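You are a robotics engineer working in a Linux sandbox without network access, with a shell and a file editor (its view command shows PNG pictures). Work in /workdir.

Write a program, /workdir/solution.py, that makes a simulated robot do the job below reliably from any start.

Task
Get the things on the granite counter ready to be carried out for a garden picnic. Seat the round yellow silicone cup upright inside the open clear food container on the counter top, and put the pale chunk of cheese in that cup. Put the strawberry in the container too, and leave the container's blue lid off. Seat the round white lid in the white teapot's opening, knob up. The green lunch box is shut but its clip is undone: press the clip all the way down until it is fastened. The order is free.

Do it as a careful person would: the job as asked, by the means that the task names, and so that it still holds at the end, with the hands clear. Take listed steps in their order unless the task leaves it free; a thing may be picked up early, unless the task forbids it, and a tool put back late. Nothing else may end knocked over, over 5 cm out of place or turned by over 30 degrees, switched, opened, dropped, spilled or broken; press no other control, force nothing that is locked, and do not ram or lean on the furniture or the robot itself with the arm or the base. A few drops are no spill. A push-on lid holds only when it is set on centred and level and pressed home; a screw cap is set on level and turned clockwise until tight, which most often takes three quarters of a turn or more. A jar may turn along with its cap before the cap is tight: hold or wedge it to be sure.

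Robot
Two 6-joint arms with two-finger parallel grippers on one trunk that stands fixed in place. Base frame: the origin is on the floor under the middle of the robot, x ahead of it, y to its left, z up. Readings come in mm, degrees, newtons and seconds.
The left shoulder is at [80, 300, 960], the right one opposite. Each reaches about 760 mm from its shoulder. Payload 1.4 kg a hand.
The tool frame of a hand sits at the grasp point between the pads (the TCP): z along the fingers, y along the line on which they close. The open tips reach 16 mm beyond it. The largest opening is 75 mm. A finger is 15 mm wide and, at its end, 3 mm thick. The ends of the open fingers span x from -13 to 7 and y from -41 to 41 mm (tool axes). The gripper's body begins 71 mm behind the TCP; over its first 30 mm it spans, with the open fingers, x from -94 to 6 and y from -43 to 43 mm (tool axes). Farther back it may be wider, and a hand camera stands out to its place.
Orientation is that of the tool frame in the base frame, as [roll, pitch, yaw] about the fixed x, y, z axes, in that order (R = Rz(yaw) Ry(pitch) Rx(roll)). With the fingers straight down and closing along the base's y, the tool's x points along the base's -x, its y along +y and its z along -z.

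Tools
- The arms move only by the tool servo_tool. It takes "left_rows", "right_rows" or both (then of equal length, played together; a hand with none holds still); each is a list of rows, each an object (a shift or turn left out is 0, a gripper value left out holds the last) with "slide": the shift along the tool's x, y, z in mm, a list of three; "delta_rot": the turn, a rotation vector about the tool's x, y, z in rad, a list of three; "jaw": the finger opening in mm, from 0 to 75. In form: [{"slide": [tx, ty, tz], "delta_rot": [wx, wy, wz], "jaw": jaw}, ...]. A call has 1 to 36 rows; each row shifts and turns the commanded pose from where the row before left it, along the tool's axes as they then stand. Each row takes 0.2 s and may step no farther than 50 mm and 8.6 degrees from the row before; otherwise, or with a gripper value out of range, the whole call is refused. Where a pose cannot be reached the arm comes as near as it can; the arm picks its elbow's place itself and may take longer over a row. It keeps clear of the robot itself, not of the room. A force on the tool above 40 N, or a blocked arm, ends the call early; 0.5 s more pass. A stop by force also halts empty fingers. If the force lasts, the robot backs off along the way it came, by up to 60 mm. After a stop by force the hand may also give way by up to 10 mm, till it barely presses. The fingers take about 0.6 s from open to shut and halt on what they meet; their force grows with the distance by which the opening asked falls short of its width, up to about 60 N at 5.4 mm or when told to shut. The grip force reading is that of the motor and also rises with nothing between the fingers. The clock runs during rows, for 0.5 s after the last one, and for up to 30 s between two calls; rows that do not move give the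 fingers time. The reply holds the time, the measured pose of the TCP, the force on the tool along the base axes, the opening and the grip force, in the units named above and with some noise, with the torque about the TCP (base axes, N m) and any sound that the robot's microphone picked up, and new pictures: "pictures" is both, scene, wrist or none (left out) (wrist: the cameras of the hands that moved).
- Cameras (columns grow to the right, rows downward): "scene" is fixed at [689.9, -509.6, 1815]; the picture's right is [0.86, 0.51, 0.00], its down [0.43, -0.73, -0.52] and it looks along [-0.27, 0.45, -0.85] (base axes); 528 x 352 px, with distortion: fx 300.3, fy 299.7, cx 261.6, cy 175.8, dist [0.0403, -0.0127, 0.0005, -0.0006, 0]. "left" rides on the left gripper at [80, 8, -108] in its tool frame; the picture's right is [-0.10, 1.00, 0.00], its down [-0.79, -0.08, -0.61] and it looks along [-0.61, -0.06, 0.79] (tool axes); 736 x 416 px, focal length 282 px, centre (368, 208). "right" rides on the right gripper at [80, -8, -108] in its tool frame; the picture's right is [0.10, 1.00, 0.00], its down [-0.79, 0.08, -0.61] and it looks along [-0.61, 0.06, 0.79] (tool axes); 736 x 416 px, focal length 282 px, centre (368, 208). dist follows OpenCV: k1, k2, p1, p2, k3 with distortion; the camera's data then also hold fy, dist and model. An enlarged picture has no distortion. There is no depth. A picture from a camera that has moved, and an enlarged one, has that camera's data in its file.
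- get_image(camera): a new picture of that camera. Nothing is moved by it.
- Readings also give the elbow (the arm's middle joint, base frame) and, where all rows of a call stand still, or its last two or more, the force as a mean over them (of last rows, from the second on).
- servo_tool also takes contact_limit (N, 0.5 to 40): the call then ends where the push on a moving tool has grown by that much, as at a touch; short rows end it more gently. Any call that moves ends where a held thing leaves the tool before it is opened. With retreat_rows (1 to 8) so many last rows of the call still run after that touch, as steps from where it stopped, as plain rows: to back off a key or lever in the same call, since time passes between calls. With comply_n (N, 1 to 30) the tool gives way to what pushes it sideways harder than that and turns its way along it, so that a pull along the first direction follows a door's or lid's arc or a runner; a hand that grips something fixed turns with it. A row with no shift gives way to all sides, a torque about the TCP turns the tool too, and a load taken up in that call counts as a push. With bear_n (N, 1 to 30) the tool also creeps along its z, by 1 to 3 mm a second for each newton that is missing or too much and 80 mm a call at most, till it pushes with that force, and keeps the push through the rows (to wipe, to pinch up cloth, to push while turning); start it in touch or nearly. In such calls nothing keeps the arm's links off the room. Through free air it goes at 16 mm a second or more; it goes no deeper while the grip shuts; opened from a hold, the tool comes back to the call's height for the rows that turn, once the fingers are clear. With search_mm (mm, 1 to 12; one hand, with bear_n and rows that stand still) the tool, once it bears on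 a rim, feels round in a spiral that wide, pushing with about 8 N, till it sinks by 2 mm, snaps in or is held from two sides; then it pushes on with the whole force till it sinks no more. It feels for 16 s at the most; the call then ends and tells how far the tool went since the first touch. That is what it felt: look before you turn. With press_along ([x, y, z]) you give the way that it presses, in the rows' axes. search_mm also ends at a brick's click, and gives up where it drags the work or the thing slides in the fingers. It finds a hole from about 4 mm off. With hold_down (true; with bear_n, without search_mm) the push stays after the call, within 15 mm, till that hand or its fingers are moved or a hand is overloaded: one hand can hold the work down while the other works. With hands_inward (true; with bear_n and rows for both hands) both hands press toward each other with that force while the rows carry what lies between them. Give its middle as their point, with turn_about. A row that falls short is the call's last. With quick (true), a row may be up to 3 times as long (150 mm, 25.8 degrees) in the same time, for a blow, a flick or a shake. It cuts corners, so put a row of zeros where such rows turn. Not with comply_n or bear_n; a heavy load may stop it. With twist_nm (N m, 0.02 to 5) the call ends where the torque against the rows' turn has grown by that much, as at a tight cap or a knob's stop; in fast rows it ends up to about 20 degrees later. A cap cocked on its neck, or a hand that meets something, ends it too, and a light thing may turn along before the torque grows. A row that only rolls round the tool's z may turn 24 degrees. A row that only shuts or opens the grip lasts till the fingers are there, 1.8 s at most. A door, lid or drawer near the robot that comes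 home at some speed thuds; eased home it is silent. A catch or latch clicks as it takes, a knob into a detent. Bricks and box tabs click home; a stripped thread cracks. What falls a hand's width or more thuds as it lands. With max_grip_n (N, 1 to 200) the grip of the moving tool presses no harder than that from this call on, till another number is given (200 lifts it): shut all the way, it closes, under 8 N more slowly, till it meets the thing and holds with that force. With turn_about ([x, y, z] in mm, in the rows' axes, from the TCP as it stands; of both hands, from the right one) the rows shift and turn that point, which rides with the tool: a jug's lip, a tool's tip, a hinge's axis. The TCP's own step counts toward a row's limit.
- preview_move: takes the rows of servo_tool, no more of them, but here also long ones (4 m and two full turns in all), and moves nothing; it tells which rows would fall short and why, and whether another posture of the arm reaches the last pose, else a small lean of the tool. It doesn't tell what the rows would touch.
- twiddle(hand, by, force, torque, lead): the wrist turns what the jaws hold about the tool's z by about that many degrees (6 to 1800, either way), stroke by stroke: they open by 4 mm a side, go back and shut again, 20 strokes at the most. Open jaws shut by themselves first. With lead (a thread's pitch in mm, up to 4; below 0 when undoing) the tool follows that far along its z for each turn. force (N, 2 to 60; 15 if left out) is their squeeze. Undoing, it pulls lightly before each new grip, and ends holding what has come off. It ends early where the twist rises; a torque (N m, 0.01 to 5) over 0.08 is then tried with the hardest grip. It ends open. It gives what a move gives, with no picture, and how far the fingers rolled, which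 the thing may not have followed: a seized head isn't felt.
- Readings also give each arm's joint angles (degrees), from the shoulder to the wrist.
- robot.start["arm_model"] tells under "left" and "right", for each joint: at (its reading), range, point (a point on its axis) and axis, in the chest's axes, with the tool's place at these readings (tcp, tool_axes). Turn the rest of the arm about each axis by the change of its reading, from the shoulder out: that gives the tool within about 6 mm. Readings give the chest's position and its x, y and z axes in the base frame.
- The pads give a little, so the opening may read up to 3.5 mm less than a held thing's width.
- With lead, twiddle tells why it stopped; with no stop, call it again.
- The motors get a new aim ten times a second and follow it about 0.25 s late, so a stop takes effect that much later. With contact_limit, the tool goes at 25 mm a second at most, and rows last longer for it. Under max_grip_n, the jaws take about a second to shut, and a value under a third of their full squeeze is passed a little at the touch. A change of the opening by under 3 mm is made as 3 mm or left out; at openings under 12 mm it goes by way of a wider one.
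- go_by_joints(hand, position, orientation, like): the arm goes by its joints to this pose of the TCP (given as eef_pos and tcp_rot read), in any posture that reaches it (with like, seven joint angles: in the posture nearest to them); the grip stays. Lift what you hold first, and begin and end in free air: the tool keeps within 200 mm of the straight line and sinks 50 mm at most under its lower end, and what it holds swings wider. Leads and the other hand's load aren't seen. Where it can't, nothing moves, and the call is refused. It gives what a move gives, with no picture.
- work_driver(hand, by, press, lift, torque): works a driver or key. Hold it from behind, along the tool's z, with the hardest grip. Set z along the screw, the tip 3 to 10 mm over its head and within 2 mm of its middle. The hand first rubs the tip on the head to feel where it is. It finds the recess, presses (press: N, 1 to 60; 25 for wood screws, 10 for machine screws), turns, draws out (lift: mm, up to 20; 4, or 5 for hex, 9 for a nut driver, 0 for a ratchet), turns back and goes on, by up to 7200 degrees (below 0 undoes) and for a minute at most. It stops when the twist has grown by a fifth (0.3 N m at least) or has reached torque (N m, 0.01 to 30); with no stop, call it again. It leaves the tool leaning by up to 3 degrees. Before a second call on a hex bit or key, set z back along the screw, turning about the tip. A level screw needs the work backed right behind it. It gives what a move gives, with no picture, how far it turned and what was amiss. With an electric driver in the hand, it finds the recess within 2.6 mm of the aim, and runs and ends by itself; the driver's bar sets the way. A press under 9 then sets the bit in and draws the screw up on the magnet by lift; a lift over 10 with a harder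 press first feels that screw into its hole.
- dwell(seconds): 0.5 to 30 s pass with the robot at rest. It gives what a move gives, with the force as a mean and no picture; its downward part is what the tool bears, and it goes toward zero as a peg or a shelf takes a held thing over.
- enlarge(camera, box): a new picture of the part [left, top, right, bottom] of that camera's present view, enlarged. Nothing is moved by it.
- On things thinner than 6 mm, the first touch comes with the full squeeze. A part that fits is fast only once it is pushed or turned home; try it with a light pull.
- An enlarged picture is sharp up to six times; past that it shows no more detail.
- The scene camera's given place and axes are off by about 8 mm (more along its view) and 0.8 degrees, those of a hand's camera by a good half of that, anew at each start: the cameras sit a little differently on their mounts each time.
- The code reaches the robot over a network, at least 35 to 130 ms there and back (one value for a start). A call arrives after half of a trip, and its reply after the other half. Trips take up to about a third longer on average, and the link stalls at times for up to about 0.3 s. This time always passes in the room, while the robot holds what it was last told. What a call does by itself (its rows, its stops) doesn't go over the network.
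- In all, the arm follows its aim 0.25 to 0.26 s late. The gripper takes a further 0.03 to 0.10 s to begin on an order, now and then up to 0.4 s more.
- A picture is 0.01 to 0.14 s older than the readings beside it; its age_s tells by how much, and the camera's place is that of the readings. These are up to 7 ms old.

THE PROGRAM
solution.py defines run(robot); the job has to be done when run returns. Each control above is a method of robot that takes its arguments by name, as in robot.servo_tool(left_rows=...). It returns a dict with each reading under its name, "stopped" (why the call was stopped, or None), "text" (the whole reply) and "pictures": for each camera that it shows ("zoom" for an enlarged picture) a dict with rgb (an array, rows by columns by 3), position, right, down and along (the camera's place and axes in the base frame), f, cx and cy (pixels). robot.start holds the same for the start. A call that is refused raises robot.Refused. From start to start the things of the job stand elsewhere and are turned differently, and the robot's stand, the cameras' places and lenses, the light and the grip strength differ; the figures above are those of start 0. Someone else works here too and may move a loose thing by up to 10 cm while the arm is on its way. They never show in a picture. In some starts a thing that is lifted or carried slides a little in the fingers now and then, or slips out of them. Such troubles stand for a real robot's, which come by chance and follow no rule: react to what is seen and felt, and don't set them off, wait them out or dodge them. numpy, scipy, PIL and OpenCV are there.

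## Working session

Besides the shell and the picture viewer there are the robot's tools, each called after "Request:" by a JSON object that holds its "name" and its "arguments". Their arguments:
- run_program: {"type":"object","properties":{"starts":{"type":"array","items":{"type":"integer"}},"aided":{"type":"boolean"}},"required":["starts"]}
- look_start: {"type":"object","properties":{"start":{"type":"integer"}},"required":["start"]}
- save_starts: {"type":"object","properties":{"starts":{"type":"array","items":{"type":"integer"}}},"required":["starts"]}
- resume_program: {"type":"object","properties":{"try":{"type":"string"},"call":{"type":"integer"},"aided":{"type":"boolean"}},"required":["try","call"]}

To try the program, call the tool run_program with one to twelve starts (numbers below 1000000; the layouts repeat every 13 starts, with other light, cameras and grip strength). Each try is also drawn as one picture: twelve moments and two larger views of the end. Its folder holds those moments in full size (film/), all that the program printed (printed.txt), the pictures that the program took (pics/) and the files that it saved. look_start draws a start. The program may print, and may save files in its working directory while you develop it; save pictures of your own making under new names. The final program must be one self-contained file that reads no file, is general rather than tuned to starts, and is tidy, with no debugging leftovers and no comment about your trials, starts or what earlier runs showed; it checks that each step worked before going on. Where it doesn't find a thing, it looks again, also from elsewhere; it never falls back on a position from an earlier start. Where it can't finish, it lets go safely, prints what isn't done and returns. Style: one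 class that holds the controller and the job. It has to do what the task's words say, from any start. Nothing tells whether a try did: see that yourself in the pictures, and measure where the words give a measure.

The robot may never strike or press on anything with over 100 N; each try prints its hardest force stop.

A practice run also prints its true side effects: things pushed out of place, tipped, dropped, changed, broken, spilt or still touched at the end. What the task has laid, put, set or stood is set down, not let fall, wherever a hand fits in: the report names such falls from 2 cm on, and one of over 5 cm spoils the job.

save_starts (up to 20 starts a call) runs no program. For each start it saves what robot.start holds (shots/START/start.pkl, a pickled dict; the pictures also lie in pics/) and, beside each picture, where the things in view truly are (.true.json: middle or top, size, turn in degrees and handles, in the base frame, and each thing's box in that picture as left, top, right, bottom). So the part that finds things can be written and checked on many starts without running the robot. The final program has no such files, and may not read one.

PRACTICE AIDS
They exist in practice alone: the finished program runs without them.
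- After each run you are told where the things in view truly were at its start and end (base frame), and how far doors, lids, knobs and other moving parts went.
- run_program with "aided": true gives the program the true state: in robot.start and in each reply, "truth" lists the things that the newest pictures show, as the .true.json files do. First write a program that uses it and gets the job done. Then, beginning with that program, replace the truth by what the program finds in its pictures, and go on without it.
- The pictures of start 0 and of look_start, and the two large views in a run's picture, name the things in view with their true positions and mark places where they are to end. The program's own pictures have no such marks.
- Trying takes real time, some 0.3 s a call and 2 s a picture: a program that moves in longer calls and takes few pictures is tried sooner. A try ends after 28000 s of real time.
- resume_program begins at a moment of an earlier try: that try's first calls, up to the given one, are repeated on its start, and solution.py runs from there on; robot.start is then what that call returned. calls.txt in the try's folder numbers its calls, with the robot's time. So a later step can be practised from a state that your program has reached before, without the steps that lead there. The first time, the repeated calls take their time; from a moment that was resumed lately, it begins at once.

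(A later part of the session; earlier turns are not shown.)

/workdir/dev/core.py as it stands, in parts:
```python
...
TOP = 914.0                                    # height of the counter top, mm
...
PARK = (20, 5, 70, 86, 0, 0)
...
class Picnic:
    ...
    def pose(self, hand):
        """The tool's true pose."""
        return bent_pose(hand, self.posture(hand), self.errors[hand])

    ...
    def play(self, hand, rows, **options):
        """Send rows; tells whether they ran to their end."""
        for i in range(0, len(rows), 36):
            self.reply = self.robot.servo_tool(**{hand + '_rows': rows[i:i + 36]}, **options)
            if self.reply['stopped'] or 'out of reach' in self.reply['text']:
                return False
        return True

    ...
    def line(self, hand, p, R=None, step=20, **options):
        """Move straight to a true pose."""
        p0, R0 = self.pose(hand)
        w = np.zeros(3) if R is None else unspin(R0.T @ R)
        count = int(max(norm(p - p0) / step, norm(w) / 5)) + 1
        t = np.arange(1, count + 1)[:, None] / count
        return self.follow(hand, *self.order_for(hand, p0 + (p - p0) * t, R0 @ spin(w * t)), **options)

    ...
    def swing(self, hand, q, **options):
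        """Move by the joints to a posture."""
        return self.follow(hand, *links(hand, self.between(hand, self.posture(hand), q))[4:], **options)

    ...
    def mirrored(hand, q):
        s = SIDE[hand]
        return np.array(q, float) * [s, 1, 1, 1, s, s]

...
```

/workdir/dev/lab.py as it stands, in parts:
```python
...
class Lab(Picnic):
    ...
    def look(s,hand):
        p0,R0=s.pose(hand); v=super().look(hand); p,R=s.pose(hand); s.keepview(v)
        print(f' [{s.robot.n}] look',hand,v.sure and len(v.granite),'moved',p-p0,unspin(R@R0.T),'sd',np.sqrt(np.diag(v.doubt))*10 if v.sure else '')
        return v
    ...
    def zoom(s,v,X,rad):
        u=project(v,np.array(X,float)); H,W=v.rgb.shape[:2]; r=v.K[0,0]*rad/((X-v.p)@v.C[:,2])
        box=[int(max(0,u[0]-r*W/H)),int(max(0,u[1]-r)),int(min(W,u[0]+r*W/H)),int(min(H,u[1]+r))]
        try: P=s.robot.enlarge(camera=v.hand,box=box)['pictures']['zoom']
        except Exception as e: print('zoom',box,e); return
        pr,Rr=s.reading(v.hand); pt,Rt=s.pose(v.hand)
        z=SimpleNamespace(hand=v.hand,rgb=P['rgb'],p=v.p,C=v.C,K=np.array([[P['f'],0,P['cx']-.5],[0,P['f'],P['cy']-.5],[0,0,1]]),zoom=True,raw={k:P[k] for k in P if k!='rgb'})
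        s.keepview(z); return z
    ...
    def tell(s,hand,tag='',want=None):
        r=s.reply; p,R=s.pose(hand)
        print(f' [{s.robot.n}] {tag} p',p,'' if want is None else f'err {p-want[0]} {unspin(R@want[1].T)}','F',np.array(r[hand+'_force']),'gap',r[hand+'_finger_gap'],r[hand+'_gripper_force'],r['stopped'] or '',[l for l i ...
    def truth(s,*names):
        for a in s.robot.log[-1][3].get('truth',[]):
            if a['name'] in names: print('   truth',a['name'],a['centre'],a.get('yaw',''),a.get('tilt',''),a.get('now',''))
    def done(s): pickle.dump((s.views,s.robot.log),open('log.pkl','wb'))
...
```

Request:
{"name": "resume_program", "arguments": {"try": "008_start0", "call": 32, "aided": true}}

```text
start 0: the program ran to its end; ended at 112 s after 45 calls; force stops 0; side effects: none; picture: runs/012_start0/film.png
truly, at the start (base frame, mm): muffin cup middle [577.0, 217.0, 930.0], turned -76.0 degrees; food container middle [566.0, 98.0, 943.0], turned -165.0 degrees; parmesan chunk middle [406.0, 77.0, 927.0], turned -130.0 degrees; strawberry middle [430.0, 295.0, 928.0], turned 155.0 degrees; teapot lid middle [408.0, -32.0, 934.0], turned -101.0 degrees; teapot middle [615.0, -295.0, 973.0], turned 179.0 degrees; lunch box clip middle [489.0, 383.0, 976.0], turned to 90.0 degrees (shut 0.0, open 90.0); dishwasher start button middle [376.0, -325.0, 835.0], slid to -0.0 (shut 0.0, open 3.0); lunch box middle [576.0, 383.0, 936.0], turned -90.0 degrees; lunch box lid middle [577.0, 385.0, 982.0], turned to -0.0 degrees (shut 0.0, open 105.0); narrow cabinet drawer middle [581.0, 387.0, 775.0], slid to 0.0 (shut 0.0, open 400.0); dishwasher door middle [405.0, -122.0, 489.0], turned to 0.0 degrees (shut 0.0, open 88.0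)
truly, at the end (base frame, mm): muffin cup middle [577.0, 217.0, 930.0], turned -76.0 degrees; food container middle [566.0, 98.0, 943.0], turned -165.0 degrees; parmesan chunk middle [406.0, 77.0, 927.0], turned -130.0 degrees; strawberry middle [430.0, 295.0, 928.0], turned 155.0 degrees; teapot lid middle [408.0, -32.0, 934.0], turned -101.0 degrees; teapot middle [615.0, -295.0, 973.0], turned 179.0 degrees; lunch box clip middle [499.0, 383.0, 950.0], turned to 7.3 degrees (shut 0.0, open 90.0); lunch box lid middle [578.0, 385.0, 982.0], turned to -0.0 degrees (shut 0.0, open 105.0); lunch box middle [577.0, 383.0, 936.0], turned -90.0 degrees; lid middle [720.0, 73.0, 919.0], turned -90.0 degrees
truly, parts that move: lunch box clip turns from 0 (shut) to 90 (open) degrees: 90 at the start, 4.7 to 90 on the way, 7.3 at the end; dishwasher start button slides from 0 (shut) to 3 (open) mm: -0 at the start, -0 to -0 on the way, -0 at the end; lunch box lid turns from 0 (shut) to 105 (open) degrees: -0 at the start, -0 to -0 on the way, -0 at the end; narrow cabinet drawer slides from 0 (shut) to 400 (open) mm: 0 at the start, 0 to 0 on the way, 0 at the end; dishwasher door turns from 0 (shut) to 88 (open) degrees: 0 at the start, 0 to 0 on the way, 0 at the end; toaster cancel button slides from 0 (shut) to 3 (open) mm: -0 at the start, -0 to -0 on the way, -0 at the end
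, 383.0, 950.0]   6.4
   truth lunch box [576.0, 383.0, 936.0] -90.0 0 
 [51] step3 p [494.8 383.8 961.9] err [ 0.3 -0.3 -1.5] [ 0.1 -0.3  0.3] F [-1.2  0.1  9.2] gap 0.0 45.8  
 [52] step4 p [494.9 384.2 961.5] err [ 0.4  0.1 -1.9] [ 0.2 -0.4  0.3] F [-0.5 -0.3 12. ] gap 0.0 45.4  
 [53] step5 p [494.9 383.8 961. ] err [ 0.4 -0.3 -2.3] [ 0.2 -0.6 -0.2] F [-0.3 -0.2 12.6] gap 0.0 46.3  
   truth lunch box clip [499.0, 383.0, 950.0]   5.8
   truth lunch box [577.0, 383.0, 936.0] -90.0 0 
 [55] step6 p [494.6 385.2 960.8] err [ 0.1  1.1 -2.6] [ 0.2 -0.6 -0.1] F [-1.8 -0.7 15.5] gap 0.0 46.1  
 [56] step7 p [494.8 384.6 960.3] err [ 0.3  0.5 -3. ] [ 0.2 -0.6 -0.2] F [-7.6 -1.7 13.9] gap 0.0 45.4  
 [57] step8 p [495.3 383.9 960.1] err [ 0.8 -0.2 -3.2] [ 0.1 -0.6 -0.1] F [-4.2  0.  17.7] gap 0.0 45.9  
   truth lunch box clip [499.0, 383.0, 950.0]   5.4
   truth lunch box [577.0, 383.0, 936.0] -90.0 0 
 [59] step9 p [495.1 384.9 959.7] err [ 0.6  0.8 -3.6] [ 0.1 -0.6  0.1] F [-4.1 -0.3 18.6] gap 0.0 45.9  
 [60] step10 p [495.2 384.2 959.3] err [ 0.7  0.1 -4. ] [ 0.1 -0.7  0.1] F [-5.9 -0.5 21.3] gap 0.0 45.3  
 [61] step11 p [495.1 384.7 959.2] err [ 0.6  0.6 -4.2] [ 0.1 -0.5  0.2] F [-7.9 -1.2 21.2] gap 0.0 45.6  
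   truth lunch box clip [499.0, 383.0, 950.0]   4.9
   truth lunch box [577.0, 383.0, 936.0] -90.0 0 
 [63] step12 p [495.4 383.8 956.9] err [ 0.9 -0.3 -6.4] [ 0.  -0.2  0.1] F [-9.3 -0.5 21.8] gap 0.0 45.8  
 [64] step13 p [490.3 383.9 952.1] err [ -4.2  -0.2 -11.2] [-0.   0.7  0.3] F [-5.8 -0.3 23.6] gap 0.0 46.0  
 [65] step14 p [490.5 383.8 951.2] err [ -4.   -0.3 -12.1] [-0.   0.8  0.2] F [-9.5 -1.9 24.7] gap 0.0 45.9  
   truth lunch box clip [493.0, 383.0, 947.0]   5.6
   truth lunch box [572.0, 383.0, 947.0] -90.0 10 
 [67] step15 p [490.7 384.2 950.8] err [ -3.8   0.1 -12.6] [-0.1  0.4  0.3] F [-10.7  -2.5  27.9] gap 0.0 45.7  
 [68] step16 p [490.4 383.7 949.5] err [ -4.1  -0.4 -13.9] [-0.1  0.4  0.2] F [-11.6  -1.6  29. ] gap 0.0 45.7  
 [69] step17 p [490.9 383.7 949.2] err [ -3.6  -0.4 -14.2] [-0.1  0.4  0.2] F [-15.1  -2.6  29.8] gap 0.0 45.7  
   truth lunch box clip [494.0, 383.0, 947.0]   4.7
   truth lunch box [572.0, 383.0, 947.0] -90.0 10 
   truth lunch box clip [494.0, 383.0, 947.0]   4.7
   truth lunch box [572.0, 383.0, 947.0] -90.0 10 
 [75] look left 154 moved [ 0.8 -2.1 -0.7] [-0.1 -0.  -0.4] sd [2.5 2.4 2.9 0.3 0.4 0.3]
   truth lunch box clip [499.0, 383.0, 950.0]   7.3
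   truth lunch box [577.0, 383.0, 936.0] -90.0 0
```

```bash
cd /workdir; head -24 $(ls -d runs/* | tail -1)/printed.txt | cut -c1-150
```

```text
 [34] look right 280 moved [ 0.4 -2.5 -0.7] [-0.4 -0.1 -0.2] sd [3.1 2.4 3.8 0.3 0.2 0.3]
 [36] look left 182 moved [-0.6  2.6 -1.2] [0.2 0.  0.1] sd [2.5 2.2 2.4 0.3 0.3 0.3]
 [45] at p [494.5 384.1 963.3] err [ 0.8 -0.2  0.3] [-0.2 -0.6 -0.3] F [-4.6 -0.3  0.8] gap 0.0 45.9  
   truth lunch box clip [498.0, 383.0, 950.0]   7.3
   truth lunch box [576.0, 383.0, 936.0] -90.0 0 
mark touch call 46
 [47] step0 p [494.6 383.9 962.9] err [ 0.1 -0.1 -0.5] [ 0.1 -0.5  0.2] F [-2.8  0.4  3.4] gap 0.0 46.1  
 [48] step1 p [494.6 383.8 962.4] err [ 0.1 -0.3 -1. ] [-0.  -0.4  0. ] F [-5.4 -0.7  3.3] gap 0.0 45.6  
 [49] step2 p [494.8 383.7 962.1] err [ 0.3 -0.4 -1.3] [ 0.1 -0.4  0. ] F [-2.4  0.1  8. ] gap 0.0 46.1  
   truth lunch box clip [498.0, 383.0, 950.0]   6.4
   truth lunch box [576.0, 383.0, 936.0] -90.0 0 
 [51] step3 p [494.8 383.8 961.9] err [ 0.3 -0.3 -1.5] [ 0.1 -0.3  0.3] F [-1.2  0.1  9.2] gap 0.0 45.8  
 [52] step4 p [494.9 384.2 961.5] err [ 0.4  0.1 -1.9] [ 0.2 -0.4  0.3] F [-0.5 -0.3 12. ] gap 0.0 45.4  
 [53] step5 p [494.9 383.8 961. ] err [ 0.4 -0.3 -2.3] [ 0.2 -0.6 -0.2] F [-0.3 -0.2 12.6] gap 0.0 46.3  
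   truth lunch box clip [499.0, 383.0, 950.0]   5.8
   truth lunch box [577.0, 383.0, 936.0] -90.0 0 
 [55] step6 p [494.6 385.2 960.8] err [ 0.1  1.1 -2.6] [ 0.2 -0.6 -0.1] F [-1.8 -0.7 15.5] gap 0.0 46.1  
 [56] step7 p [494.8 384.6 960.3] err [ 0.3  0.5 -3. ] [ 0.2 -0.6 -0.2] F [-7.6 -1.7 13.9] gap 0.0 45.4  
 [57] step8 p [495.3 383.9 960.1] err [ 0.8 -0.2 -3.2] [ 0.1 -0.6 -0.1] F [-4.2  0.  17.7] gap 0.0 45.9  
   truth lunch box clip [499.0, 383.0, 950.0]   5.4
   truth lunch box [577.0, 383.0, 936.0] -90.0 0 
 [59] step9 p [495.1 384.9 959.7] err [ 0.6  0.8 -3.6] [ 0.1 -0.6  0.1] F [-4.1 -0.3 18.6] gap 0.0 45.9  
 [60] step10 p [495.2 384.2 959.3] err [ 0.7  0.1 -4. ] [ 0.1 -0.7  0.1] F [-5.9 -0.5 21.3] gap 0.0 45.3  
 [61] step11 p [495.1 384.7 959.2] err [ 0.6  0.6 -4.2] [ 0.1 -0.5  0.2] F [-7.9 -1.2 21.2] gap 0.0 45.6  
```

```bash
cd /workdir
cat > solution.py <<'E'
import sys
sys.path.insert(0,'/workdir/dev')
from lab import *
def run(robot):
    c=Lab(robot,'/workdir/runs/012_start0/touch.pkl')
    try:
        b=c.at['box']; piv=np.array([b[0]-71.6,b[1],TOP+54]); h='left'
        vr=c.look('right')
        p0,R=c.pose(h); d=np.array([np.sin(.25),0,-np.cos(.25)])
        for v in (20,30,40,50,70):
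            c.line(h,p0-d*30,R); c.line(h,p0-d*30,R); c.tell(h,'up',(p0,R))
            n=int(np.ceil(55/v)); s=c.pose(h)[1].T@d*v
            c.play(h,[{'slide':s.tolist()}]*n+[{}],quick=v>50); c.tell(h,f'v{v}',(p0,R)); c.zoom(vr,piv,50); c.truth('lunch box clip','lunch box')
            if not c.reply['stopped']: c.play(h,[{'slide':(-s/2).tolist()}]*n*2)
            if 'click' in c.robot.log[-3][3]['text']: print(c.robot.log[-3][3]['text'][-300:]); break
        c.line(h,p0+[-30,0,70],R); v=c.look(h);c.zoom(v,piv,60); c.truth('lunch box clip','lunch box')
        c.swing(h,c.mirrored(h,PARK))
    finally: c.done()
E
```

```text
(no output)
```

Request:
{"name": "resume_program", "arguments": {"try": "012_start0", "call": 46, "aided": true}}

```text
start 0: the program ran to its end; ended at 103 s after 29 calls; force stops 1, the hardest at 92 N; side effects: none; picture: runs/013_start0/film.png
truly, at the start (base frame, mm): muffin cup middle [577.0, 217.0, 930.0], turned -76.0 degrees; food container middle [566.0, 98.0, 943.0], turned -165.0 degrees; parmesan chunk middle [406.0, 77.0, 927.0], turned -130.0 degrees; strawberry middle [430.0, 295.0, 928.0], turned 155.0 degrees; teapot lid middle [408.0, -32.0, 934.0], turned -101.0 degrees; teapot middle [615.0, -295.0, 973.0], turned 179.0 degrees; lunch box clip middle [489.0, 383.0, 976.0], turned to 90.0 degrees (shut 0.0, open 90.0); dishwasher start button middle [376.0, -325.0, 835.0], slid to -0.0 (shut 0.0, open 3.0); lunch box middle [576.0, 383.0, 936.0], turned -90.0 degrees; lunch box lid middle [577.0, 385.0, 982.0], turned to -0.0 degrees (shut 0.0, open 105.0); narrow cabinet drawer middle [581.0, 387.0, 775.0], slid to 0.0 (shut 0.0, open 400.0); dishwasher door middle [405.0, -122.0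, 489.0], turned to 0.0 degrees (shut 0.0, open 88.0)
truly, at the end (base frame, mm): muffin cup middle [577.0, 217.0, 930.0], turned -76.0 degrees; food container middle [566.0, 98.0, 943.0], turned -165.0 degrees; parmesan chunk middle [406.0, 77.0, 927.0], turned -130.0 degrees; strawberry middle [430.0, 295.0, 928.0], turned 155.0 degrees; teapot lid middle [408.0, -32.0, 934.0], turned -101.0 degrees; teapot middle [615.0, -295.0, 973.0], turned 179.0 degrees; lunch box clip middle [526.0, 384.0, 949.0], turned to 0.0 degrees (shut 0.0, open 90.0); lunch box lid middle [603.0, 387.0, 982.0], turned to -0.0 degrees (shut 0.0, open 105.0); lunch box middle [602.0, 385.0, 936.0], turned -90.0 degrees; lid middle [720.0, 73.0, 919.0], turned -90.0 degrees
truly, parts that move: lunch box clip turns from 0 (shut) to 90 (open) degrees: 90 at the start, 0 to 90 on the way, 0 at the end; dishwasher start button slides from 0 (shut) to 3 (open) mm: -0 at the start, -0 to -0 on the way, -0 at the end; lunch box lid turns from 0 (shut) to 105 (open) degrees: -0 at the start, -0 to -0 on the way, -0 at the end; narrow cabinet drawer slides from 0 (shut) to 400 (open) mm: 0 at the start, 0 to 0 on the way, 0 at the end; dishwasher door turns from 0 (shut) to 88 (open) degrees: 0 at the start, 0 to 0 on the way, 0 at the end; toaster cancel button slides from 0 (shut) to 3 (open) mm: -0 at the start, -0 to -0 on the way, -0 at the end
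 [47] look right 277 moved [-0.1  0.2 -0.1] [0. 0. 0.] sd [3.1 2.4 3.8 0.3 0.2 0.3]
 [49] up p [487.1 384.4 989.3] err [-7.   0.4 26.1] [0.1 0.9 0.2] F [-2.6 -2.6 -3.5] gap 0.0 46.2  
 [50] v20 p [503.5 385.8 962. ] err [ 9.4  1.8 -1.1] [ 0.6 -2.1  0.4] F [-0.3  1.5  9.8] gap 0.0 45.8  
   truth lunch box clip [508.0, 384.0, 950.0]   6.3
   truth lunch box [586.0, 384.0, 936.0] -90.0 0 
 [54] up p [486.7 384.5 993.6] err [-7.4  0.6 30.4] [ 0.3 -0.1  0. ] F [ 3.  -0.3 -0.2] gap 0.0 45.8  
 [55] v30 p [506.9 386.7 962.1] err [12.8  2.8 -1. ] [ 0.9 -3.4 -0.1] F [0.6 1.7 7.7] gap 0.0 46.3  
   truth lunch box clip [512.0, 385.0, 950.0]   6.5
   truth lunch box [590.0, 384.0, 936.0] -91.0 0 
 [59] up p [485.8 384.1 992.2] err [-8.3  0.2 29. ] [ 0.1  0.2 -0. ] F [ 0.2 -0.4 -1.6] gap 0.0 45.8  
 [60] v40 p [519.6 386.2 960.5] err [25.5  2.2 -2.7] [ 1.3 -6.3 -0.1] F [-1.4  0.7 10.2] gap 0.0 45.8  
   truth lunch box clip [532.0, 386.0, 950.0]   3.7
   truth lunch box [609.0, 385.0, 936.0] -91.0 0 
 [64] up p [486.7 383.9 993.4] err [-7.4 -0.  30.3] [ 0.1 -0.1  0. ] F [-0.7 -0.2 -0.4] gap 0.0 45.8  
 [65] v50 p [509.2 387.2 932.7] err [ 15.1   3.2 -30.4] [ 0.3 -1.8  0.1] F [-0.1  0.   0.9] gap 0.0 45.4 stopped in row 3 (left hand): the force on the tool passed its limit at 92 N (the readings are from after the stop); the commanded pose is now the measured one 
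   truth lunch box clip [526.0, 384.0, 949.0]   0.0
   truth lunch box [602.0, 385.0, 936.0] -90.0 0 
 [68] up p [487.1 383.7 994.5] err [-7.  -0.3 31.4] [-0.1  0.4 -0.1] F [-1.7 -2.2 -2.9] gap 0.0 46.5  
 [69] v70 p [508.  385.9 936.4] err [ 13.9   1.9 -26.8] [ 0.1 -0.8 -0.1] F [1.  1.6 2. ] gap 0.0 46.7  
   truth lunch box clip [526.0, 384.0, 949.0]   0.0
   truth lunch box [602.0, 385.0, 936.0] -90.0 0 
 [73] look left 144 moved [ 0.9 -2.1 -0.5] [-0.1  0.  -0.3] sd [2.3 2.4 3.2 0.4 0.4 0.3]
   truth lunch box clip [526.0, 384.0, 949.0]   0.0
   truth lunch box [602.0, 385.0, 936.0] -90.0 0
```

```bash
cd /workdir; ls dev runs; wc -l dev/*.py solution.py
```

```text
dev:
__pycache__
a.txt
b.txt
ba0.pkl
ba0.py
ba1.pkl
ba1.py
ba10.pkl
ba11.pkl
ba12.pkl
ba13.pkl
ba16.pkl
ba2.pkl
ba2.py
ba25.pkl
ba3.pkl
ba4.pkl
ba5.pkl
ba6.pkl
ba7.pkl
ba8.pkl
ba9.pkl
col.py
core.py
ctl.py
dq.py
fit0.py
geo.py
lab.py
mount.py
off1.py
old
t.png
t1.py
tile.py
tp.py
truepose.pkl
viz.py

runs:
002_start1
003_start0
004_start9
005_start0
005_start12
005_start3
005_start9
006_start1
006_start10
006_start11
006_start13
006_start16
006_start2
006_start25
006_start4
006_start5
006_start6
006_start7
006_start8
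007_start0
008_start0
009_start0
010_start0
011_start0
012_start0
013_start0
   87 dev/ba0.py
   23 dev/ba1.py
   16 dev/ba2.py
   40 dev/col.py
  807 dev/core.py
   48 dev/ctl.py
   31 dev/dq.py
   76 dev/fit0.py
   46 dev/geo.py
   47 dev/lab.py
   37 dev/mount.py
   32 dev/off1.py
    8 dev/t1.py
   10 dev/tile.py
   16 dev/tp.py
   17 dev/viz.py
   18 solution.py
 1359 total
```

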